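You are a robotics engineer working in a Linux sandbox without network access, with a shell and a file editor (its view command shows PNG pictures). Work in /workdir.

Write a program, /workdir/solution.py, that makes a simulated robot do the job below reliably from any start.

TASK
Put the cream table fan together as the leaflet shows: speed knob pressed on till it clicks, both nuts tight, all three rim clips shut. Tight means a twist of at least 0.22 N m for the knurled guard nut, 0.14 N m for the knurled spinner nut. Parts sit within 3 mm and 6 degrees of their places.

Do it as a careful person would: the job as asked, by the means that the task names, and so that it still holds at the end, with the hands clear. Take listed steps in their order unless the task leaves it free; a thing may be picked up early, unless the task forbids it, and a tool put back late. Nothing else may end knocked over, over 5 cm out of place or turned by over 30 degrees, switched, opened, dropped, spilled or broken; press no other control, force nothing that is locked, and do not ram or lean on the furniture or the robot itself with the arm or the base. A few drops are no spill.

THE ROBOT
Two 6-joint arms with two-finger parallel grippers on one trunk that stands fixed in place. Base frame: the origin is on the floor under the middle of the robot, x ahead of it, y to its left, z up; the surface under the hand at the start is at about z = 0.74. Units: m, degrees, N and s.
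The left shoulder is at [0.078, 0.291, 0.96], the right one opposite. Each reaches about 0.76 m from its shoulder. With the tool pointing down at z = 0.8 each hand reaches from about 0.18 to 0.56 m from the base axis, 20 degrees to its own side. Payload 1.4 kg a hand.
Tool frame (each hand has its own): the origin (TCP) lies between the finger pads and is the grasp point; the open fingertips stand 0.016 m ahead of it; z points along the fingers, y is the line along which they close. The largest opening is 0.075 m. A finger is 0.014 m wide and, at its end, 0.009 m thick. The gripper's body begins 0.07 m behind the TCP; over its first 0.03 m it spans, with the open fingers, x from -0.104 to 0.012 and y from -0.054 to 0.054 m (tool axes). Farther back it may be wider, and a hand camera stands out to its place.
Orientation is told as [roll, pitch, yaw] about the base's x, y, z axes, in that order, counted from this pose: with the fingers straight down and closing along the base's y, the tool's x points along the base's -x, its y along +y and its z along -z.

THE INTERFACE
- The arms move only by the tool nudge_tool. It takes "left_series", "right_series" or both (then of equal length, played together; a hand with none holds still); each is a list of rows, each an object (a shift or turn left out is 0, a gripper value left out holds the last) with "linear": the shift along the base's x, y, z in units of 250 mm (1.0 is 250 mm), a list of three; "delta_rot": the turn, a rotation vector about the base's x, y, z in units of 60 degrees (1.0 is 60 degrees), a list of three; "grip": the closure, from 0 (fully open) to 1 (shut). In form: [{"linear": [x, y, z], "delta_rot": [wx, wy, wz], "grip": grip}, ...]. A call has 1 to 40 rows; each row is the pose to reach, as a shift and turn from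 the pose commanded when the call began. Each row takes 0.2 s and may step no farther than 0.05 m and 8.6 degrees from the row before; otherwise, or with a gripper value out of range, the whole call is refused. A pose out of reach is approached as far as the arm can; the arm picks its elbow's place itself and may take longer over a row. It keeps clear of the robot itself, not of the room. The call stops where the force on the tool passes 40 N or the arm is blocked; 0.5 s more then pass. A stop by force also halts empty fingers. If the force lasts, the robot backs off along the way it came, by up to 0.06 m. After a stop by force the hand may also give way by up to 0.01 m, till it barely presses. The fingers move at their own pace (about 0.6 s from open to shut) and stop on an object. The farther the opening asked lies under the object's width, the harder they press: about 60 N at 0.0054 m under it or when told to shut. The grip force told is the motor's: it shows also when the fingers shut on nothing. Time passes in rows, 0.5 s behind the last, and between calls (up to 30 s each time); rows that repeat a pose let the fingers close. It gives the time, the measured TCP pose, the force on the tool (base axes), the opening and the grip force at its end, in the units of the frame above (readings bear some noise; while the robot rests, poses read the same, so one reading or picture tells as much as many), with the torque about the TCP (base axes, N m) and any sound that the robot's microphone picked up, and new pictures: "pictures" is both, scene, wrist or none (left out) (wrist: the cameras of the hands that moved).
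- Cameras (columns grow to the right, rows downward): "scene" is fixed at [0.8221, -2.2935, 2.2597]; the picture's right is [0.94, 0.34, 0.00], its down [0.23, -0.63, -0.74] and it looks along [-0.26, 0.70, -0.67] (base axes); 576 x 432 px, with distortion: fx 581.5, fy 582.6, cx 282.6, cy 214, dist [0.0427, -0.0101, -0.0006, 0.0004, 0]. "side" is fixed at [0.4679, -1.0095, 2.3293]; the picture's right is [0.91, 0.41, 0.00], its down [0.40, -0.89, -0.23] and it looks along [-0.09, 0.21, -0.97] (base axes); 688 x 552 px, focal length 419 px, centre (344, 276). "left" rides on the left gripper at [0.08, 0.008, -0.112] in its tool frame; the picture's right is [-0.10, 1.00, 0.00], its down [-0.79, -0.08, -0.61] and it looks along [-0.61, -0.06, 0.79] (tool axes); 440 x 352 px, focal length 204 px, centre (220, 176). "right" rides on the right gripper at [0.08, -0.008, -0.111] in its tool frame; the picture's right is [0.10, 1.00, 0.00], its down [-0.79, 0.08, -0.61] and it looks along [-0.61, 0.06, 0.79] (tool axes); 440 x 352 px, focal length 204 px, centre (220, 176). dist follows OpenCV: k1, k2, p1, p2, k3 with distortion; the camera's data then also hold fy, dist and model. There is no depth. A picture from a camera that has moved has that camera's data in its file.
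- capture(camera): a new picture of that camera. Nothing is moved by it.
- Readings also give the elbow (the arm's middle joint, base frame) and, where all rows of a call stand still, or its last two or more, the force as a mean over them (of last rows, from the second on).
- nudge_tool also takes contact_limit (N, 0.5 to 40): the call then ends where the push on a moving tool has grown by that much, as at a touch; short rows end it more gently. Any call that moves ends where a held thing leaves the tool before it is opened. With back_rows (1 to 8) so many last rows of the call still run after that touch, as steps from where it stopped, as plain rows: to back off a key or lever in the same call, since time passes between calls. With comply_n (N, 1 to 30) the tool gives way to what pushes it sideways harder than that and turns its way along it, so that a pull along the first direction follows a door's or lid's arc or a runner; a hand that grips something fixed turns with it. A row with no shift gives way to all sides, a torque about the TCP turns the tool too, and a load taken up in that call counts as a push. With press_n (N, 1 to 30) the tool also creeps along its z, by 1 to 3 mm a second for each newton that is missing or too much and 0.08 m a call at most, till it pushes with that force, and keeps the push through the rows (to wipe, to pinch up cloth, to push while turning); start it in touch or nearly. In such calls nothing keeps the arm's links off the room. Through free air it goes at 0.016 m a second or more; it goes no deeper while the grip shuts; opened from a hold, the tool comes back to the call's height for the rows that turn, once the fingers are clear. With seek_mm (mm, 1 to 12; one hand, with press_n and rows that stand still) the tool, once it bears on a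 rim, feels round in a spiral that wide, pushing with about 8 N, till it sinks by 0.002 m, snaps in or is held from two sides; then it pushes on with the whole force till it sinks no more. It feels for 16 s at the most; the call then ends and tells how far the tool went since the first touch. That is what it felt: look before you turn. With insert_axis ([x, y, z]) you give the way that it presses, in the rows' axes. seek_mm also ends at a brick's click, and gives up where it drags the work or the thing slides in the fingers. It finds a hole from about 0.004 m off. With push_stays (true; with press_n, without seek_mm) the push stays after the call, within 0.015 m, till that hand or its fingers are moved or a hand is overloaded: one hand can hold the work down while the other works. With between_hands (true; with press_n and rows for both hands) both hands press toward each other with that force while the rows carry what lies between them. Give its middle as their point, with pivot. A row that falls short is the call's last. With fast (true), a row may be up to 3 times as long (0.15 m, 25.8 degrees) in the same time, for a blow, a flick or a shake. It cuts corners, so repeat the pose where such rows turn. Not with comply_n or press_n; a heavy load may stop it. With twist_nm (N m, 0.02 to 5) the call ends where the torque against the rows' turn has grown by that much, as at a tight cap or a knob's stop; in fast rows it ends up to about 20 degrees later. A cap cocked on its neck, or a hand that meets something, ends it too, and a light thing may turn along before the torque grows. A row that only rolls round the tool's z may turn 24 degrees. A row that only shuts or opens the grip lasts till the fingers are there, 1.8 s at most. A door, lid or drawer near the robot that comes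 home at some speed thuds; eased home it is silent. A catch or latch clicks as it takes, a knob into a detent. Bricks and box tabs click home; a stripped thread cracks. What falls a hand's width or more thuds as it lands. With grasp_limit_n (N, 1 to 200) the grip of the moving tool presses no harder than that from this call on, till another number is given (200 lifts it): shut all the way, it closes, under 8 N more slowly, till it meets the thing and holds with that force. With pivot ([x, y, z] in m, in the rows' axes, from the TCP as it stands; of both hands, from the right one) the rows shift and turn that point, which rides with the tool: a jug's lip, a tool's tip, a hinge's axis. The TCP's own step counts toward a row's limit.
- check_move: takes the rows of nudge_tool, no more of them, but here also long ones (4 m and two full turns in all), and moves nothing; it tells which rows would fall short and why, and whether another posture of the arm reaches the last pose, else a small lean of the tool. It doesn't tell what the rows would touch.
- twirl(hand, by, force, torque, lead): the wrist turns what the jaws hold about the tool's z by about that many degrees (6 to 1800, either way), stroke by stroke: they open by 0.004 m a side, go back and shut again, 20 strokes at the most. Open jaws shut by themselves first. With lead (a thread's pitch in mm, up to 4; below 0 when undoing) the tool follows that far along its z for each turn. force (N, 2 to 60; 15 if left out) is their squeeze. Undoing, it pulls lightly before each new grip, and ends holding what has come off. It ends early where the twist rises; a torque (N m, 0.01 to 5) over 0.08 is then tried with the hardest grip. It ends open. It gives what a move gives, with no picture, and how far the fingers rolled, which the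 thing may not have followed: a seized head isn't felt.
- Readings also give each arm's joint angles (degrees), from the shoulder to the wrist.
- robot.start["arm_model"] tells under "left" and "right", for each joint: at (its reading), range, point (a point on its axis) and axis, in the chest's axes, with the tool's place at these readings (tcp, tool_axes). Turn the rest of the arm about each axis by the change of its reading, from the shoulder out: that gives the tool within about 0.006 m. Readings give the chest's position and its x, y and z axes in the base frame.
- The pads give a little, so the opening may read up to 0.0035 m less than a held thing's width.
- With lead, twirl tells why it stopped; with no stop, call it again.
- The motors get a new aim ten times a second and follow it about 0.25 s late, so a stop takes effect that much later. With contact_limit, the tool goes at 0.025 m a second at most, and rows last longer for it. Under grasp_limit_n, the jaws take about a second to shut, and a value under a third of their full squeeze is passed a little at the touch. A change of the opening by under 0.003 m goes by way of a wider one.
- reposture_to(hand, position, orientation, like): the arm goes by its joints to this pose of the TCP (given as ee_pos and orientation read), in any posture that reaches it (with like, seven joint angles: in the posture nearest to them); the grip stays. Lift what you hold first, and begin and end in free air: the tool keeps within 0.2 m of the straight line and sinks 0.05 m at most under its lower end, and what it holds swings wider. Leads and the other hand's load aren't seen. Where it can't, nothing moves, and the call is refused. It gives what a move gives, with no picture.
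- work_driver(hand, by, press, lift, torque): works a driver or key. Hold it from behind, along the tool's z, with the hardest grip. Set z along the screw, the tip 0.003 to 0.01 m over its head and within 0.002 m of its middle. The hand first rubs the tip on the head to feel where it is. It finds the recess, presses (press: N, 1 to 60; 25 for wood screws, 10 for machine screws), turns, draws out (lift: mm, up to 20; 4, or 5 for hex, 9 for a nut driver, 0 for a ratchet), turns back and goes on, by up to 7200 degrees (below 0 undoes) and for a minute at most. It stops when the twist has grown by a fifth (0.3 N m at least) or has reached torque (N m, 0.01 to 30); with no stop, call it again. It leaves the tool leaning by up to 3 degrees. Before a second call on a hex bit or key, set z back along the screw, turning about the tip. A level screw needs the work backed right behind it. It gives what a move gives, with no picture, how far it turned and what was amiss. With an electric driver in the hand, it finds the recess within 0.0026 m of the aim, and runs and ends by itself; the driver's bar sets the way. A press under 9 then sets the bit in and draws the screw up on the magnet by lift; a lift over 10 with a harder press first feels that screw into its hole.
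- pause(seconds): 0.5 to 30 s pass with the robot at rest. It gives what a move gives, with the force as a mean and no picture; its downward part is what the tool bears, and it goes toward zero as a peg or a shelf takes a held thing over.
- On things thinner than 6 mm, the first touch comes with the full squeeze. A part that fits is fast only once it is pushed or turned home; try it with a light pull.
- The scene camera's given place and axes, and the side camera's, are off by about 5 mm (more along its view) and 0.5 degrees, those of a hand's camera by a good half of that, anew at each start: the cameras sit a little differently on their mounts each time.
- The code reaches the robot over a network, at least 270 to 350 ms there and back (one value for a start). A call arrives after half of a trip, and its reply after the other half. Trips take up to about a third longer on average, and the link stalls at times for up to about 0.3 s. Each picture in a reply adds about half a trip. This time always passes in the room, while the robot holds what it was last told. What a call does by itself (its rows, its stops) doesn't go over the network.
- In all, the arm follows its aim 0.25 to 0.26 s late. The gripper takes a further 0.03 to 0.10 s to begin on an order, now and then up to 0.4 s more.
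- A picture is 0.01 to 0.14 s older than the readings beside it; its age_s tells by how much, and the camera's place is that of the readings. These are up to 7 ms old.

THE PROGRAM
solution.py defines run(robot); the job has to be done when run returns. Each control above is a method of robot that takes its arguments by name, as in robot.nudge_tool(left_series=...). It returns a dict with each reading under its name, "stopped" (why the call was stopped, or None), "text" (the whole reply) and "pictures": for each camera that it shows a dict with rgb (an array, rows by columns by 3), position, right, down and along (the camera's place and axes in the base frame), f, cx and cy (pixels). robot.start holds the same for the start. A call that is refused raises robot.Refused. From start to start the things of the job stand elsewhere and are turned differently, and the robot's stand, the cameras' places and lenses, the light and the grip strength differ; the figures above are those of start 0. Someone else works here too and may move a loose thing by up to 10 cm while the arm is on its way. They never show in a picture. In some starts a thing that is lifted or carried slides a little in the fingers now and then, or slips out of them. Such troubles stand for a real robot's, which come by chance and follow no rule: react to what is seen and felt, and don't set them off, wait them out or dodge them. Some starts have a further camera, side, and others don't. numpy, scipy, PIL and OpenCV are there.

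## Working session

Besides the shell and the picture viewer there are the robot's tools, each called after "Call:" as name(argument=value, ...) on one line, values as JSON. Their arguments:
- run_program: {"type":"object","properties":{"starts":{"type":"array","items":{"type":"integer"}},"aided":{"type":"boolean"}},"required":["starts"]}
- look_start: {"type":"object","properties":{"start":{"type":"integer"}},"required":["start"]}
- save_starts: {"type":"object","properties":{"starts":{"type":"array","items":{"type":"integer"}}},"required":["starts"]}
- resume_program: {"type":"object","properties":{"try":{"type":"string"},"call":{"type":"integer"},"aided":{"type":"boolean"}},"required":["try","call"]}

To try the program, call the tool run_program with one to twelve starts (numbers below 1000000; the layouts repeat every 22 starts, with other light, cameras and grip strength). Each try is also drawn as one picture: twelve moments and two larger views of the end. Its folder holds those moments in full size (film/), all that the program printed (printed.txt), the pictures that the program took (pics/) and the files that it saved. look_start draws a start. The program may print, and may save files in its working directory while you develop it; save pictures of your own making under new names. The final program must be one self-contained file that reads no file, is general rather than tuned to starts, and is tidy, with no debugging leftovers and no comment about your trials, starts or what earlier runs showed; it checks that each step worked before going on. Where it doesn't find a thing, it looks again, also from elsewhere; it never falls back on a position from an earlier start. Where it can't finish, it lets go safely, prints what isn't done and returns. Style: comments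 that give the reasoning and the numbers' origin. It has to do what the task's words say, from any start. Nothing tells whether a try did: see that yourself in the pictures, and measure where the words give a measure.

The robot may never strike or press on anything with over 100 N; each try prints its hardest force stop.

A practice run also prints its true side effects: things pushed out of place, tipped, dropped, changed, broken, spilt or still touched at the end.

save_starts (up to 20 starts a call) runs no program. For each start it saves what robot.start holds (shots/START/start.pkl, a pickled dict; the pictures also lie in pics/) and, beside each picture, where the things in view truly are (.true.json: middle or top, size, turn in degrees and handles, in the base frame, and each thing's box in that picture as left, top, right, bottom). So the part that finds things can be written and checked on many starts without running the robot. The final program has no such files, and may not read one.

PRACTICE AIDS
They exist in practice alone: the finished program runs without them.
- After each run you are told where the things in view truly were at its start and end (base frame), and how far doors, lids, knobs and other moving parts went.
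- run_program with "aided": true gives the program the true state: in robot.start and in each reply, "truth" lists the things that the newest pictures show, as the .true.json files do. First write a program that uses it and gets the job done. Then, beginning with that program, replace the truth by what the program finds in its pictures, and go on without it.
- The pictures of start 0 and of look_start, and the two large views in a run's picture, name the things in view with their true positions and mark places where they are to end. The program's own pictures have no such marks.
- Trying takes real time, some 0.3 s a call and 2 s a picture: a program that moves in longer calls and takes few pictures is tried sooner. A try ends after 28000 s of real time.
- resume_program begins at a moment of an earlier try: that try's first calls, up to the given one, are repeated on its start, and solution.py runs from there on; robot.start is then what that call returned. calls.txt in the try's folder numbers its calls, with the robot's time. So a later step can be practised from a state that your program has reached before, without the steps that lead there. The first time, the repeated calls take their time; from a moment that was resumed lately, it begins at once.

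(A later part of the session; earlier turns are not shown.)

```bash
cd /workdir && cat src/a_base.py src/b_calib.py
```

```text
import cv2
import numpy as np
import scipy.sparse as sparse
from scipy.spatial import cKDTree
from scipy.spatial.distance import cdist
from scipy.spatial.transform import Rotation

HANDS = ("left", "right")
UP = np.array([0.0, 0.0, 1.0])
TABLE = 0.74                        # height of the bench, from the task
DOWN = np.diag([-1.0, 1.0, -1.0])   # tool axes at orientation [0, 0, 0]
OPEN = 0.075                        # widest opening of the fingers
REAL_JOINTS = [0, 1, 3, 4, 5, 6]    # the readings list a third joint that does not move


class Trouble(Exception):
    """A step that cannot be done."""


# ---------------------------------------------------------------- geometry

def norm(v):
    return np.linalg.norm(v, axis=-1)


def unit(v):
    return np.asarray(v) / np.maximum(norm(v), 1e-12)[..., None]


def turn(rotvec):
    """Rotation matrices of rotation vectors (radians)."""
    rotvec = np.asarray(rotvec, float)
    return Rotation.from_rotvec(rotvec.reshape(-1, 3)).as_matrix().reshape(rotvec.shape + (3,))


def rotvec(R):
    return Rotation.from_matrix(np.reshape(R, (-1, 3, 3))).as_rotvec().reshape(np.shape(R)[:-1])


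def about(axis, degrees):
    return turn(np.radians(degrees)[..., None] * np.asarray(axis, float))


def spin(degrees):
    return about(UP, np.asarray(degrees, float))


def inverse(R):
    return np.swapaxes(R, -1, -2)


def apply(R, v):
    return np.einsum("...ij,...j->...i", R, v)


def wrap(degrees, period=360.0):
    return (degrees + period / 2) % period - period / 2


def bearing(v):
    v = np.asarray(v)
    return np.degrees(np.arctan2(v[..., 1], v[..., 0]))


def heading(degrees):
    a = np.radians(degrees)
    return np.stack([np.cos(a), np.sin(a), np.zeros_like(a)], -1)


def angle_about(axis, u, v):
    """Signed angle (radians) that takes u to v round the axis."""
    return np.arctan2(np.cross(u, v) @ axis, (u * v).sum(-1) - (u @ axis) * (v @ axis))


def tool(azimuth, lean, roll=0.0):
    """Tool axes: fingers leaning from straight down towards an azimuth, then rolled."""
    return spin(azimuth) @ about([0, -1, 0], np.asarray(lean, float)) @ DOWN @ spin(roll)


# ---------------------------------------------------------------- arms

class Chain:
    """Geometry of a six-joint arm, given at the joint angles `home`."""

    def __init__(self, home, limits, points, axes, tcp, frame):
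        self.home, self.limits, self.points, self.axes, self.tcp, self.frame = home, limits, points, axes, tcp, frame

    def moved(self, shift, R):
        return Chain(self.home, self.limits, self.points @ R.T + shift, self.axes @ R.T,
                     R @ self.tcp + shift, R @ self.frame)

    def forward(self, q):
        """TCP, tool axes, and each joint's point and axis, for any stack of joint angles."""
        R, t = np.broadcast_to(np.eye(3), q.shape[:-1] + (3, 3)), np.zeros(q.shape[:-1] + (3,))
        points, axes = [], []
        for i in range(6):
            points.append(R @ self.points[i] + t)
            axes.append(R @ self.axes[i])
            R = R @ turn((q[..., i] - self.home[i])[..., None] * self.axes[i])
            t = points[-1] - R @ self.points[i]
        return R @ self.tcp + t, R @ self.frame, np.stack(points, -2), np.stack(axes, -2)

    def solve(self, p, R):
        """Joint angles (elbow up) for any stack of poses; NaN where out of reach.

        Joints 2 to 4 are parallel and joints 5 and 6 meet in a point that lies in the
        arm's plane, so the angles follow one after the other."""
        P, A = self.points, self.axes
        normal, z0 = A[1], self.frame[:, 2]
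        wrist0 = P[5] + A[5] * ((P[4] - P[5]) @ A[5])
        wrist = p + R @ (self.frame.T @ (wrist0 - self.tcp))
        d1 = angle_about(A[0], np.cross(normal, UP), wrist - P[0])
        undo = turn(-d1[..., None] * A[0])
        wrist, R = apply(undo, wrist - P[0]) + P[0], undo @ R
        side = np.sign(np.cross(normal, z0) @ A[4])
        pitch = angle_about(normal, A[4], side * np.cross(normal, R[..., 2]))
        pitched = turn(pitch[..., None] * normal)
        R = inverse(pitched) @ R
        d5 = angle_about(A[4], z0, R[..., 2])
        d6 = angle_about(A[5], self.frame[:, 0], apply(turn(-d5[..., None] * A[4]), R[..., 0]))
        span = wrist + pitched @ (P[3] - wrist0) - P[1]
        upper, fore = P[2] - P[1], P[3] - P[2]
        bend = (norm(span) ** 2 - upper @ upper - fore @ fore) / (2 * norm(upper) * norm(fore))
        d3 = np.arccos(np.clip(bend, -1, 1)) - angle_about(normal, upper, fore)
        d2 = angle_about(normal, upper + turn(d3[..., None] * normal) @ fore, span)
        q = self.home + np.stack([d1, d2, d3, pitch - d2 - d3, d5, d6], -1)
        middle = self.limits.mean(1)
        q = middle + wrap(q - middle, 2 * np.pi)
        return np.where((np.abs(bend) < 1)[..., None], q, np.nan)


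class Arm:
    """One arm: its readings, and the errors that separate them from the truth."""

    # Rough masses (kg) of the links behind joints 2 to 6; they only shape the sag,
    # whose size is calibrated.
    MASSES = (1.3, 0.9, 0.4, 0.4, 0.7)
    # The errors: 6 joint zeros (rad); the camera's shift (m) and turn (rad) on its mount; the sag
    # of joints 2 to 4 (rad per N m); the shoulder's shift and turn on the trunk.
    EXPECTED = np.r_[np.zeros(12), np.radians([0.05, 0.13, 0.33]), np.zeros(6)]
    SPREAD = np.r_[np.radians([2, 0.5, 0.5, 2, 2, 2]), [0.004] * 3, np.radians([0.25] * 3),
                   np.radians([0.015, 0.05, 0.08]), [0.0015] * 3, np.radians([0.3] * 3)]
    # Play in the gears (rad): the upright first joint trails its motor, the wrist
    # joints hang to the side that gravity pulls them to.
    TRAIL = np.radians(0.11)
    HANG = np.radians([0, 0, 0, 0.2, 0.25, 0])

    def __init__(self, start, name):
        model = start["arm_model"][name]
        self.name = name
        self.side = 1 if name == "left" else -1
        self.told = Chain(np.radians(model["at"])[REAL_JOINTS], np.radians(model["range"])[REAL_JOINTS],
                          np.array(model["point"])[REAL_JOINTS], unit(np.array(model["axis"])[REAL_JOINTS]),
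                          np.array(model["tcp"]), turn(rotvec(np.array(model["tool_axes"]).T))
                          ).moved(np.array(start["chest position"]), np.array(start["chest axes"]).T)
        self.levelled = self.told       # the same arm, once the trunk's own lean is known
        self.q = self.told.home.copy()  # joint readings
        self.trailing = 0.0             # side of the first joint's play, -1 to 1
        self.set_errors(self.EXPECTED)

    def set_errors(self, errors):
        self.errors = errors.copy()
        self.shoulder = self.levelled.points[0]
        R = turn(errors[18:21])
        chain = self.levelled.moved(errors[15:18] + self.shoulder - R @ self.shoulder, R)
        self.forward, self.solve = chain.forward, chain.solve

    def margin(self, q):
        """Degrees by which true joint angles keep from the nearest limit (-99 where out of reach)."""
        q = q - self.errors[:6]
        room = np.degrees(np.minimum(q - self.told.limits[:, 0], self.told.limits[:, 1] - q))
        return np.nan_to_num(room.min(-1), nan=-99.0)

    def weight(self, q):
        """Torque of gravity about each joint."""
        _, R, P, A = self.told.forward(q)
        middles = ((P[..., 1, :] + P[..., 2, :]) / 2, (P[..., 2, :] + P[..., 3, :]) / 2,
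                   P[..., 3, :], P[..., 4, :], P[..., 5, :] + 0.03 * R[..., 2])
        torque = np.zeros(q.shape)
        for link, (middle, mass) in enumerate(zip(middles, self.MASSES), 1):
            moment = np.cross(middle[..., None, :] - P, -9.8 * mass * UP)
            torque[..., :link + 1] += (moment * A).sum(-1)[..., :link + 1]
        return torque

    def bias(self, q, trailing):
        """What the true joint angles have beyond the readings q."""
        torque = self.weight(q)
        bias = self.errors[:6] + self.HANG * np.tanh(torque / 0.1)
        bias[..., 0] -= self.TRAIL * trailing
        bias[..., 1:4] += self.errors[12:15] * torque[..., 1:4]
        return bias

    def correct(self, q, trailing, p, R):
        """True pose of something on the hand that is read at p, R."""
        p0, R0 = self.told.forward(q)[:2]
        p1, R1 = self.forward(q + self.bias(q, trailing))[:2]
        return p1 + R1 @ R0.T @ (p - p0), R1 @ R0.T @ R

    def note(self, reply):
        """Take over the readings of a reply."""
        axes = Rotation.from_euler("xyz", reply[self.name + "_orientation"], degrees=True).as_matrix() @ DOWN
        self.read = np.array(reply[self.name + "_ee_pos"]), axes
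        q = np.radians(reply[self.name + "_joint angles"])[REAL_JOINTS]
        finer = self.told.solve(*self.read)     # the pose is told more finely than the angles
        if np.abs(finer - q).max() < 0.02:
            q = finer
        self.trailing = float(np.clip(self.trailing + (q[0] - self.q[0]) / self.TRAIL, -1, 1))
        self.q = q
        self.width = reply[self.name + "_grip_width"]
        self.force = np.array(reply[self.name + "_wrist_force"])
        self.torque = np.array(reply[self.name + "_torque"])

    def pose(self):
        """True pose of the tool."""
        return self.correct(self.q, self.trailing, *self.read)

    def joints(self):
        """True joint angles."""
        return self.q + self.bias(self.q, self.trailing)

    def reading_for(self, q):
        """The poses that are read when the true joint angles are q."""
        near = q - self.bias(q - self.errors[:6], self.trailing)
        return self.told.forward(q - self.bias(near, self.trailing))[:2]


# ---------------------------------------------------------------- cameras

class View:
    """A picture of a hand's camera, with the camera's true place."""

    def __init__(self, arm, picture, other):
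        self.arm, self.q, self.trailing = arm, arm.q.copy(), arm.trailing
        self.width, self.read_tool = arm.width, arm.read
        self.others = hand_solids(other.pose(), other.width)
        self.rgb = np.asarray(picture["rgb"])[..., :3]
        self.f = picture["f"]
        # The data count from a pixel's corner, the arrays from its middle.
        self.centre = np.array([picture["cx"], picture["cy"]]) - 0.5
        axes = np.array([picture["right"], picture["down"], picture["along"]]).T
        self.read = np.array(picture["position"], float), turn(rotvec(axes))
        self.p, self.R = self.modelled()
        self._levels = self._covered = None

    def modelled(self):
        """The camera's place as the arm's readings and errors give it."""
        p, R = self.arm.correct(self.q, self.trailing, *self.read)
        hand = R @ self.read[1].T @ self.read_tool[1]
        return p + hand @ self.arm.errors[6:9], turn(hand @ self.arm.errors[9:12]) @ R

    def tool(self):
        """The tool's pose that goes with the camera's place."""
        p, R = self.arm.correct(self.q, self.trailing, *self.read_tool)
        eye, axes = self.modelled()
        return self.p + self.R @ axes.T @ (p - eye), self.R @ axes.T @ R

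    def levels(self):
        if self._levels is None:
            self._levels = cv2.GaussianBlur(self.rgb.astype(np.float32), (0, 0), 0.5)
        return self._levels

    def covered(self):
        if self._covered is None:
            self._covered = gripper_mask(self, 2)
        return self._covered

    def project(self, points):
        local = (points - self.p) @ self.R
        return self.f * local[..., :2] / np.maximum(local[..., 2:], 1e-3) + self.centre

    def rays(self, pixels):
        flat = (np.asarray(pixels, float) - self.centre) / self.f
        return unit(np.concatenate([flat, np.ones_like(flat[..., :1])], -1) @ self.R.T)

    def on_plane(self, pixels, z):
        rays = self.rays(pixels)
        return self.p + rays * ((z - self.p[2]) / rays[..., 2:])


# ---------------------------------------------------------------- calibration
# The readings lie degrees off the truth, mostly by constant errors of the joints' zeros.
# These are found by asking that every spot of the room that several pictures show be one
# point in space (a bundle adjustment).

def find_spots(view):
    """Store the picture's SIFT spots, leaving out the gripper, which rides with the camera."""
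    mask = (~gripper_mask(view, 8)).astype(np.uint8)
    grey = cv2.cvtColor(view.rgb, cv2.COLOR_RGB2GRAY)
    spots, looks = cv2.SIFT_create(1500, contrastThreshold=0.012).detectAndCompute(grey, mask)
    if looks is None:
        spots, looks = [], np.ones((0, 128), np.float32)
    # OpenCV's doubled first octave shifts the spots by a quarter pixel.
    view.spots = (np.array([s.pt for s in spots]).reshape(-1, 2) - 0.25 - view.centre) / view.f
    view.looks = np.sqrt(looks / looks.sum(1, keepdims=True))


def match_spots(a, b, slack):
    """Index pairs of spots that look alike and whose rays meet within the slack (rad)."""
    if min(len(a.spots), len(b.spots)) < 10 or a.R[:, 2] @ b.R[:, 2] < 0.3:
        return []
    likeness = a.looks @ b.looks.T
    first, best = np.arange(len(likeness)), likeness.argmax(1)
    two = np.sqrt(np.maximum(2 + 2 * np.partition(-likeness, 1, axis=1)[:, :2], 0))
    good = (two[:, 0] < 0.8 * two[:, 1]) & (likeness.argmax(0)[best] == first)
    i, j = first[good], best[good]
    ray_a, ray_b = (v.rays(v.spots[k] * v.f + v.centre) for v, k in ((a, i), (b, j)))
    line = unit(b.p - a.p)
    off = np.abs((np.cross(line, ray_a) * ray_b).sum(1))
    good = off < slack * np.maximum(norm(np.cross(line, ray_a)), norm(np.cross(line, ray_b)))
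    i, j = i[good], j[good]
    if slack > 0.05:    # too loose to sort out false pairs: these must agree among themselves
        if len(i) < 14:
            return []
        agree = cv2.findEssentialMat(a.spots[i], b.spots[j], np.eye(3), cv2.RANSAC, 0.99, 0.8 / a.f)[1]
        if agree is None or agree.sum() < 14:
            return []
        i, j = i[agree[:, 0] > 0], j[agree[:, 0] > 0]
    return list(zip(i, j))


def link_spots(views, slack):
    """Points in space, and for each sighting its view, its point and its place in the picture."""
    parent = {}

    def root(key):
        while parent.setdefault(key, key) != key:
            key = parent[key]
        return key

    for a in range(len(views)):
        for b in range(a):
            for i, j in match_spots(views[a], views[b], slack):
                parent[root((a, i))] = root((b, j))
    tracks = {}
    for key in list(parent):
        tracks.setdefault(root(key), []).append(key)
    points, sightings = [], []
    for track in tracks.values():
        if len({v for v, _ in track}) < len(track):
            continue
        eyes = np.array([views[v].p for v, _ in track])
        rays = unit(np.array([views[v].R @ np.r_[views[v].spots[i], 1] for v, i in track]))
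        across = np.eye(3) - rays[:, :, None] * rays[:, None, :]
        point = np.linalg.solve(across.sum(0) + 1e-9 * np.eye(3), apply(across, eyes).sum(0))
        depth = ((point - eyes) * rays).sum(1)
        if depth.min() > 0.12 and depth.max() < 5 and (norm(apply(across, point - eyes)) / depth).max() < slack:
            sightings += [(v, len(points), *views[v].spots[i]) for v, i in track]
            points.append(point)
    return np.array(points), np.array(sightings)


def adjust(arms, views, points, sightings, tolerances):
    """Gauss-Newton on the arms' errors, the cameras' places and the points.

    The tolerance (pixels) beyond which a sighting loses its weight shrinks round by round."""
    seen_in, seen = sightings[:, 0].astype(int), sightings[:, 1].astype(int)
    count, f = len(views), views[0].f
    first_point, first_error = 6 * count, 6 * count + 3 * len(points)
    kinds = len(Arm.SPREAD)
    size = first_error + kinds * len(arms)
    # What the model cannot explain of a camera's place: about 0.7 mm and 0.12 degrees.
    trust = 1 / np.r_[[0.0007] * 3, np.radians([0.12] * 3)]

    def misfit(view):
        p, R = view.modelled()
        return trust * np.r_[view.p - p, rotvec(view.R @ R.T)]

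    for tolerance in tolerances:
        axes = np.array([v.R for v in views])[seen_in]
        offset = points[seen] - np.array([v.p for v in views])[seen_in]
        local = apply(inverse(axes), offset)
        depth = np.maximum(local[:, 2:], 0.02)
        residual = f * (local[:, :2] / depth - sightings[:, 2:])
        weight = 1 / (0.4 * np.sqrt(1 + (norm(residual) / tolerance) ** 2))    # spots are good to 0.4 px
        slope = np.concatenate([np.broadcast_to(np.eye(2), (len(local), 2, 2)),
                                -(local[:, :2] / depth)[..., None]], 2)
        by_point = (f * weight / depth[:, 0])[:, None, None] * slope @ inverse(axes)
        values = np.concatenate([-by_point, np.cross(by_point, offset[:, None]), by_point], 2)
        columns = np.c_[6 * seen_in[:, None] + np.arange(6), first_point + 3 * seen[:, None] + np.arange(3)]
        blocks = [sparse.csr_matrix((values.ravel(), np.repeat(columns, 2, 0).ravel(),
                                     9 * np.arange(2 * len(local) + 1)), (2 * len(local), size))]
        residuals = [(residual * weight[:, None]).ravel()]
        for k, view in enumerate(views):
            base = first_error + kinds * arms.index(view.arm)
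            block = sparse.lil_matrix((6, size))
            block[:, 6 * k:6 * k + 6] = np.diag(trust)
            block[:, base:base + kinds] = -trust[:, None] * camera_slopes(view)
            blocks.append(block)
            residuals.append(misfit(view))
        for k, arm in enumerate(arms):
            blocks.append(sparse.diags(1 / arm.SPREAD, first_error + kinds * k, (kinds, size)))
            residuals.append((arm.errors - arm.EXPECTED) / arm.SPREAD)
        J = sparse.vstack(blocks).tocsr()
        step = -solve_with_points(J.T @ J + 10 * sparse.identity(size), J.T @ np.concatenate(residuals),
                                  first_point, first_error)
        for view, change in zip(views, step[:first_point].reshape(-1, 6)):
            view.p, view.R = view.p + change[:3], turn(change[3:]) @ view.R
        points += step[first_point:first_error].reshape(-1, 3)
        for arm, change in zip(arms, step[first_error:].reshape(-1, kinds)):
            arm.set_errors(arm.errors + change)
    return norm(residual)


def solve_with_points(H, g, first, end):
    """Solve H x = g, where the unknowns from first to end are points that only tie to the others."""
    H = H.tocsr()
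    rest = np.r_[:first, end:H.shape[0]]
    own = H[first:end, first:end].tobsr((3, 3))
    own.data = np.linalg.inv(own.data)
    tie = H[rest][:, first:end]
    passed = tie @ own
    x = np.zeros(len(g))
    x[rest] = np.linalg.solve((H[rest][:, rest] - passed @ tie.T).toarray(), g[rest] - passed @ g[first:end])
    x[first:end] = own @ (g[first:end] - tie.T @ x[rest])
    return x


def camera_slopes(view):
    """How each of the arm's errors shifts and turns the camera."""
    _, hand, points, axes = view.arm.forward(view.q + view.arm.errors[:6])
    slopes = np.zeros((6, len(Arm.SPREAD)))
    slopes[:, :6] = np.c_[np.cross(axes, view.p - points), axes].T
    slopes[:3, 6:9] = slopes[3:, 9:12] = hand
    slopes[:, 12:15] = slopes[:, 1:4] * view.arm.weight(view.q)[1:4]
    slopes[:, 15:] = np.eye(6)
    slopes[:3, 18:] = np.cross(np.eye(3), view.p - view.arm.shoulder).T
    return slopes


def calibrate(arms, views, rough):
    """Fit the arms' errors to the views; returns the points of the room that were found."""
    for view in views:
        if not hasattr(view, "spots"):
            find_spots(view)
    # At first the cameras may be 6 degrees off each; after that a pair of rays must nearly meet.
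    rounds = [(0.2, np.geomspace(15, 0.8, 10))] * rough + [(0.012, np.geomspace(1.5, 0.5, 5))]
    for slack, tolerances in rounds:
        points, sightings = link_spots(views, slack)
        if len(points) < 100:
            raise Trouble("the pictures have too little in common to calibrate the arms")
        misses = adjust(arms, views, points, sightings, tolerances)
    return points[np.bincount(sightings[misses < 0.8, 1].astype(int), minlength=len(points)) >= 3]


def fit_plane(points, tolerances, stiffness=0.0):
    """Slopes and height at x = y = 0 of the near-level plane that most of the points lie in."""
    A = np.c_[points[:, :2], np.ones(len(points))]
    plane = np.array([0, 0, np.median(points[:, 2])])
    for tolerance in tolerances:
        weight = 1 / (1 + ((A @ plane - points[:, 2]) / tolerance) ** 2) ** 2
        plane = np.linalg.solve(A.T @ (A * weight[:, None]) + np.diag([stiffness, stiffness, 0]),
                                A.T @ (weight * points[:, 2]))
    return plane


def level(arms, views, plane, height):
    """Turn the robot and its views so that a plane becomes level, at a given height; returns the move.

    The trunk itself leans by a degree or so, which no reading and no joint's zero tells."""
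    R = turn(np.cross(unit(np.r_[-plane[:2], 1]), UP))
    chest = np.array([0, 0, 0.96])
    shift = chest - R @ chest
    if height is not None:
        shift[2] = height - (R @ [0, 0, plane[2]])[2]
    for arm in arms:
        arm.levelled = arm.levelled.moved(shift, R)
        arm.set_errors(arm.errors)
    for view in views:
        view.p, view.R = R @ view.p + shift, R @ view.R
    return shift, R
```

```bash
cd /workdir && cat src/c_move.py src/d_fit.py
```

```text
# ---------------------------------------------------------------- clearance

# Cross-sections of a finger: tool z, least and greatest x, thickness (from the task's
# figures and from the outline that one hand's camera sees of the other).
FINGER = np.array([[0.016, -0.008, 0.007, 0.006], [0.008, -0.015, 0.008, 0.009], [0.0, -0.021, 0.008, 0.010],
                   [-0.012, -0.031, 0.009, 0.014], [-0.025, -0.043, 0.009, 0.020], [-0.04, -0.058, 0.010, 0.030],
                   [-0.053, -0.092, 0.011, 0.038], [-0.066, -0.095, 0.012, 0.038]])
FINGER_POINTS = np.array([[x, y, z] for z, x0, x1, thick in FINGER for y in (0.0, thick)
                          for x in np.linspace(x0, x1, 2 + int((x1 - x0) / 0.014))])
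# Balls (x, y, z, radius) round the gripper's body, its motor, the camera and the camera's stalk.
HAND_BALLS = np.array([[x, y, -0.078, 0.017] for x in (-0.088, -0.06, -0.032, -0.004) for y in (-0.039, -0.013, 0.013, 0.039)]
                      + [[-0.044, 0, z, 0.031] for z in (-0.105, -0.135, -0.165)]
                      + [[0.088, y, -0.12, 0.016] for y in (-0.007, 0.007)]
                      + [[x, 0, -0.121, 0.012] for x in (0.02, 0.04, 0.06)])
FINGER_COUNT = 2 * len(FINGER_POINTS)


def arm_balls(arm, q, width):
    """Centres and radii of balls that cover the fingers (first), the hand and the arm."""
    p, R, P, _ = arm.forward(q)
    finger = FINGER_POINTS + [0, width / 2, 0]
    local = np.r_[finger, finger * [1, -1, 1], HAND_BALLS[:, :3]]
    along = np.linspace(0, 1, 6)[:, None]
    centres = np.concatenate([p[..., None, :] + local @ inverse(R), P[..., 4:5, :],
                              P[..., 3:4, :] * (1 - along) + P[..., 2:3, :] * along], -2)
    return centres, np.r_[np.zeros(FINGER_COUNT), HAND_BALLS[:, 3], 0.04, [0.045] * 6]


def tube(inner, outer, low, high, centre=(0.0, 0.0)):
    """Distance function of an upright tube; with an inner radius of 0 it is a full cylinder."""
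    def distance(points):
        radius = norm(points[..., :2] - centre)
        out = np.maximum(radius - outer, inner - radius) if inner else radius - outer
        up = np.maximum(points[..., 2] - high, low - points[..., 2])
        return np.hypot(np.maximum(out, 0), np.maximum(up, 0)) + np.minimum(np.maximum(out, up), 0)
    return distance


def box(centre, half, R=np.eye(3)):
    """Distance function of a box."""
    def distance(points):
        out = np.abs((points - centre) @ R) - half
        return norm(np.maximum(out, 0)) + np.minimum(out.max(-1), 0)
    return distance


def bench(points):
    return points[..., 2] - TABLE


def clearance(obstacles, centres, radii):
    gap = np.full(centres.shape[:-2], 1.0)
    for distance in obstacles:
        gap = np.minimum(gap, (distance(centres) - radii).min(-1))
    return gap


def blend(start, end, shares):
    """Poses on the straight way between two poses."""
    (p0, R0), (p1, R1) = start, end
    shares = np.asarray(shares, float)[:, None]
    return p0 + shares * (p1 - p0), turn(shares * rotvec(R1 @ R0.T)) @ R0


# ---------------------------------------------------------------- motion

class Body:
    """The robot's controls, in true poses."""

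    def __init__(self, robot):
        self.robot = robot
        self.arms = [Arm(robot.start, name) for name in HANDS]
        self.left, self.right = self.arms
        self.take(robot.start)
        for arm in self.arms:
            arm.aim = arm.read      # the pose commanded last, from which a call's rows count

    def other(self, arm):
        return self.left if arm is self.right else self.right

    def take(self, reply):
        for arm in self.arms:
            arm.note(reply)
        self.reply = reply
        return reply

    def call(self, control, **options):
        return self.take(getattr(self.robot, control)(**options))

    def look(self, arm):
        return View(arm, self.robot.capture(camera=arm.name)["pictures"][arm.name], self.other(arm))

    def play(self, arm, p, R, width=None, **options):
        """Command a series of poses, given as they are read."""
        rows = [{"linear": (shift / 0.25).tolist(), "delta_rot": (np.degrees(swing) / 60).tolist()}
                for shift, swing in zip(p - arm.aim[0], rotvec(R @ arm.aim[1].T))]
        if width is not None:
            for row in rows:
                row["grip"] = float(np.clip(1 - width / OPEN, 0, 1))
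        reply = self.call("nudge_tool", **{arm.name + "_series": rows}, **options)
        # After a stop or a press the robot goes on from where the hand is.
        arm.aim = arm.read if reply["stopped"] or "press_n" in options else (p[-1], R[-1])
        return reply

    def stay(self, arm, rows, **options):
        """Play rows that stand still."""
        return self.play(arm, np.array([arm.aim[0]] * rows), np.array([arm.aim[1]] * rows), **options)

    def lag(self, arm):
        """The shift and turn by which the command lies beyond the hand."""
        return arm.aim[0] - arm.read[0], arm.aim[1] @ arm.read[1].T

    def follow(self, arm, path, lead=(np.zeros(3), np.eye(3)), step=0.035, swing=7.5, **options):
        """Follow a dense path of true joint angles, easing in and out; returns the last reply.

        lead: a shift and turn by which the command is to run ahead of the path."""
        p, R = arm.reading_for(path)
        p, R = np.r_[[arm.aim[0]], p + lead[0]], np.r_[[arm.aim[1]], lead[1] @ R]
        cost = np.maximum(norm(np.diff(p, axis=0)) / step, np.degrees(norm(rotvec(R[1:] @ inverse(R[:-1])))) / swing)
        cost = np.r_[0, np.cumsum(cost + 1e-9)]
        count = int(np.ceil(cost[-1])) + 1
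        pace = np.r_[0.5, np.ones(count - 2), 0.5] if count > 2 else np.array([0.5, 0.5])
        places = np.interp(np.cumsum(pace) / pace.sum() * cost[-1], cost, np.arange(len(cost)))
        poses = [blend((p[k], R[k]), (p[k + 1], R[k + 1]), [place - k])
                 for place, k in zip(places, np.minimum(places.astype(int), len(p) - 2))]
        p, R = (np.concatenate(part + part[-1:]) for part in zip(*poses))
        for first in range(0, len(p), 40):
            reply = self.play(arm, p[first:first + 40], R[first:first + 40], **options)
            if reply["stopped"]:
                break
        return reply

    def trace(self, arm, p, R, **options):
        """Go through a dense series of true poses."""
        path = arm.solve(p, R)
        if np.isnan(path).any():
            raise Trouble(f"the {arm.name} hand cannot reach {np.round(p[-1], 3)}")
        return self.follow(arm, path, **options)

    def line(self, arm, p, R=None, **options):
        """Go straight to a true pose."""
        start = arm.pose()
        return self.trace(arm, *blend(start, (p, start[1] if R is None else R), np.linspace(0, 1, 11)[1:]), **options)

    def settle(self, arm, p, R, within=0.0006, tries=6):
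        """Work off what the joints' friction leaves undone of a small move; returns what is left."""
        for _ in range(tries):
            now = arm.pose()
            if norm(p - now[0]) < within and np.degrees(norm(rotvec(R @ now[1].T))) < 1000 * within:
                break
            self.line(arm, p, R, lead=self.lag(arm), step=0.01, swing=4)
        return norm(p - arm.pose()[0])

    def lean_on(self, arm, shift=np.zeros(3)):
        """Put the command so far beyond the hand; the soft arm then pushes with about 0.6 N per mm."""
        return self.follow(arm, arm.joints()[None], lead=(shift, np.eye(3)), step=0.004)

    def grip(self, arm, width, force=200.0):
        """Open the fingers to a width, or shut them (width 0) with a force."""
        return self.stay(arm, 3, width=width, grasp_limit_n=force)


# ---------------------------------------------------------------- fitting shapes to pictures

def circle(radius, z, centre=(0.0, 0.0)):
    count = 72 if radius > 0.03 else 36
    return heading(np.arange(count) * 360 / count) * radius + [*centre, z]


def lathe(*profile, centre=(0.0, 0.0)):
    return np.concatenate([circle(radius, z, centre) for radius, z in profile])


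def block(x, y, z):
    return np.array([[a, b, c] for a in x for b in y for c in z])


def hull_of(pixels):
    """Indices of the convex outline, in the order in which (dy, -dx) points outward."""
    return cv2.convexHull(pixels.astype(np.float32), clockwise=False, returnPoints=False)[:, 0]


def inside(outline, pixels, grow):
    """Which pixels lie in a convex outline that is grown by so many pixels."""
    sides = unit(np.roll(outline, -1, 0) - outline)
    normals = np.c_[sides[:, 1], -sides[:, 0]]
    return (pixels @ normals.T - (outline * normals).sum(1)).max(1) < grow


def hand_solids(tool_pose, width):
    """Convex pieces of a hand: each finger in two parts, the body and the motor."""
    finger = FINGER_POINTS + [0, width / 2, 0]
    parts = [piece * [1, side, 1] for side in (1, -1)
             for piece in (finger[finger[:, 2] > -0.045], finger[finger[:, 2] < -0.035])]
    parts += [block((-0.104, 0.012), (-0.054, 0.054), (-0.056, -0.09)),
              lathe((0.03, -0.09), (0.03, -0.2), centre=(-0.044, 0))]
    return [tool_pose[0] + part @ tool_pose[1].T for part in parts]


def gripper_mask(view, grow):
    """Pixels that the camera's own gripper covers."""
    mask = np.zeros(view.rgb.shape[:2], np.uint8)
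    for solid in hand_solids(view.tool(), view.width):
        cv2.fillConvexPoly(mask, cv2.convexHull(view.project(solid).round().astype(np.int32)), 1)
    return cv2.dilate(mask, np.ones((2 * grow + 1,) * 2, np.uint8)) > 0


class Shape:
    """What a thing shows to a camera, in its own frame (z up from its foot).

    solids: convex clouds of points; the outline of their union counts.
    marks:  convex clouds that stand out from the solids by their colour.
    rings:  flat closed curves, each with what to expect of the brightness: +1 brighter inside,
            -1 darker inside, 0 either, WIRE a thin bright line."""

    def __init__(self, solids=(), marks=(), rings=()):
        self.solids, self.marks, self.rings = list(solids), list(marks), list(rings)

    def contour(self, view, pose, covers):
        """Visible contour points (own frame), their outward normals in the picture, and their kinds."""
        place = lambda points: pose[0] + points @ pose[1].T

        def outline(points):
            pixels = view.project(points)
            return pixels[hull_of(pixels)], norm(points.mean(0) - view.p)

        in_front = lambda points: ((points - view.p) @ view.R[:, 2]).min() > 0.03
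        blinds = [outline(c) for c in covers if in_front(c)]
        own = [outline(place(s)) for s in self.solids]
        found = [np.zeros((0, 6))]
        items = [(s, 0) for s in self.solids + self.marks] + self.rings
        for k, (points, kind) in enumerate(items):
            if not in_front(place(points)):
                continue
            pixels = view.project(place(points))
            order = hull_of(pixels)
            order = np.r_[order, order[0]]
            length = np.r_[0, np.cumsum(norm(np.diff(pixels[order], axis=0)))]
            at = np.arange(0.5, length[-1], max(1.5, length[-1] / 150))
            walk = lambda values, s: np.stack([np.interp(s % length[-1], length, c) for c in values[order].T], 1)
            local = walk(points, at)
            world = place(local)
            where, tangent = view.project(world), unit(walk(pixels, at + 1) - walk(pixels, at - 1))
            keep = ((where > 4) & (where < np.array(view.rgb.shape[1::-1]) - 5)).all(1)
            keep[keep] = ~view.covered()[where[keep, 1].astype(int), where[keep, 0].astype(int)]
            for shade, depth in blinds:
                keep &= ~(inside(shade, where, 2) & (norm(world - view.p) > depth - 0.01))
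            for j, (shade, depth) in enumerate(own):
                if k < len(own) and j != k:
                    keep &= ~inside(shade, where, 1)
                elif len(own) <= k < len(own) + len(self.marks):
                    keep &= ~(inside(shade, where, 1) & (norm(place(points).mean(0) - view.p) > depth + 0.004))
            found.append(np.c_[local, tangent[:, 1], -tangent[:, 0], np.full(len(at), kind)][keep])
        found = np.concatenate(found)
        return found[:, :3], found[:, 3:5], found[:, 5]


WIRE = 2


def find_edges(view, pixels, normals, kinds, reach):
    """How far along each normal the best edge lies (pixels), and how strong it is."""
    steps = np.arange(-reach - 2, reach + 2.01, 0.5)
    spots = pixels[:, None] + steps[:, None] * normals[:, None]
    along = normals[:, None, ::-1] * [1, -1]
    profile = sum(cv2.remap(view.levels(), (spots + s * along).astype(np.float32), None, cv2.INTER_CUBIC,
                            borderMode=cv2.BORDER_REPLICATE) for s in (-0.7, 0, 0.7)) / 3
    slope = profile[:, 4:-2] - profile[:, 2:-4]
    light = profile.mean(2)
    ridge = light[:, 3:-3] - (light[:, :-6] + light[:, 6:]) / 2
    kinds = kinds[:, None]
    # A change of hue counts double: cream and the bench may be equally bright.
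    mean = slope.mean(2)
    strength = np.sqrt(mean ** 2 + 4 * slope.var(2))
    strength = np.where(kinds == 0, strength, np.where(kinds == WIRE, ridge, strength * (kinds * mean < 0)))
    steps = steps[3:-3]
    peak = (strength[:, 1:-1] >= strength[:, :-2]) & (strength[:, 1:-1] > strength[:, 2:])
    worth = peak * np.sqrt(np.maximum(strength[:, 1:-1], 0)) * np.exp(-0.5 * (steps[1:-1] / reach) ** 2)
    row, best = np.arange(len(pixels)), worth.argmax(1) + 1
    a, b, c = (strength[row, best + d] for d in (-1, 0, 1))
    offset = steps[best] + 0.5 * np.clip((a - c) / np.minimum(2 * (a - 2 * b + c), -1e-6), -0.5, 0.5)
    return offset, b * (worth.max(1) > 0)


class Fit:
    """A pose found by fit(), with the share of the visible contour that the pictures bear out."""

    def __init__(self, pose, support, count, spread):
        self.pose, self.support, self.count, self.spread = pose, support, count, spread
        self.p, self.R = pose
        self.yaw = float(bearing(self.R[:, 0]))
        self.tilt = float(np.degrees(np.arccos(np.clip(self.R[2, 2], -1, 1))))


EDGE = 6.0      # grey levels per pixel from which a change is an edge, not grain


def fit(shape, views, guess, doubt, reaches=(4, 3, 2, 1.5, 1.5), covers=()):
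    """Move a shape from a guessed pose till its contours lie on the edges in the views.

    doubt: how far the guess may be off along x, y, z (m) and about them (degrees)."""
    p, R = guess
    prior = 1 / np.maximum(np.r_[doubt[:3], np.radians(doubt[3:])], 1e-7) ** 2
    for reach in reaches:
        slopes, offsets, strengths, owners = [], [], [], []
        for k, view in enumerate(views):
            local, normals, kinds = shape.contour(view, (p, R), list(covers) + view.others)
            if len(local) < 6:
                continue
            lever = local @ R.T
            offset, strength = find_edges(view, view.project(p + lever), normals, kinds, reach)
            seen = (p + lever - view.p) @ view.R
            by_shift = np.c_[normals, -(normals * seen[:, :2]).sum(1) / seen[:, 2]] * (view.f / seen[:, 2:]) @ view.R.T
            slopes.append(np.c_[by_shift, np.cross(lever, by_shift), kinds != WIRE])
            offsets.append(offset)
            strengths.append(strength)
            owners.append(np.full(len(local), k))
        if not slopes:
            return Fit(guess, 0.0, 0, np.full(6, 1.0))
        slopes, offsets, strengths, owners = map(np.concatenate, (slopes, offsets, strengths, owners))
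        # Glare swells or shrinks a whole outline a little; each view gets a term for that.
        J = np.c_[slopes[:, :6], slopes[:, 6:] * (owners[:, None] == np.arange(len(views)))]
        pull = np.r_[prior, np.full(len(views), 1 / 0.25 ** 2)]
        away = np.r_[p - guess[0], rotvec(R @ guess[1].T), np.zeros(len(views))]
        step = np.zeros(J.shape[1])
        for tolerance in np.geomspace(reach, reach / 4, 4):
            # Neighbouring contour points err together, so each counts as good to a pixel only.
            weight = np.clip(strengths / (2 * EDGE), 0, 1) ** 2 / (1 + ((offsets - J @ step) / tolerance) ** 2) ** 2
            normal = J.T @ (J * weight[:, None]) + np.diag(pull)
            step = np.linalg.solve(normal, J.T @ (weight * offsets) - pull * away)
        p, R = p + step[:3], turn(step[3:6]) @ R
    good = (np.abs(offsets - J @ step) < 0.8) & (strengths > EDGE)
    return Fit((p, R), float(good.mean()), int(good.sum()), np.sqrt(np.diag(np.linalg.inv(normal))[:6]))
```

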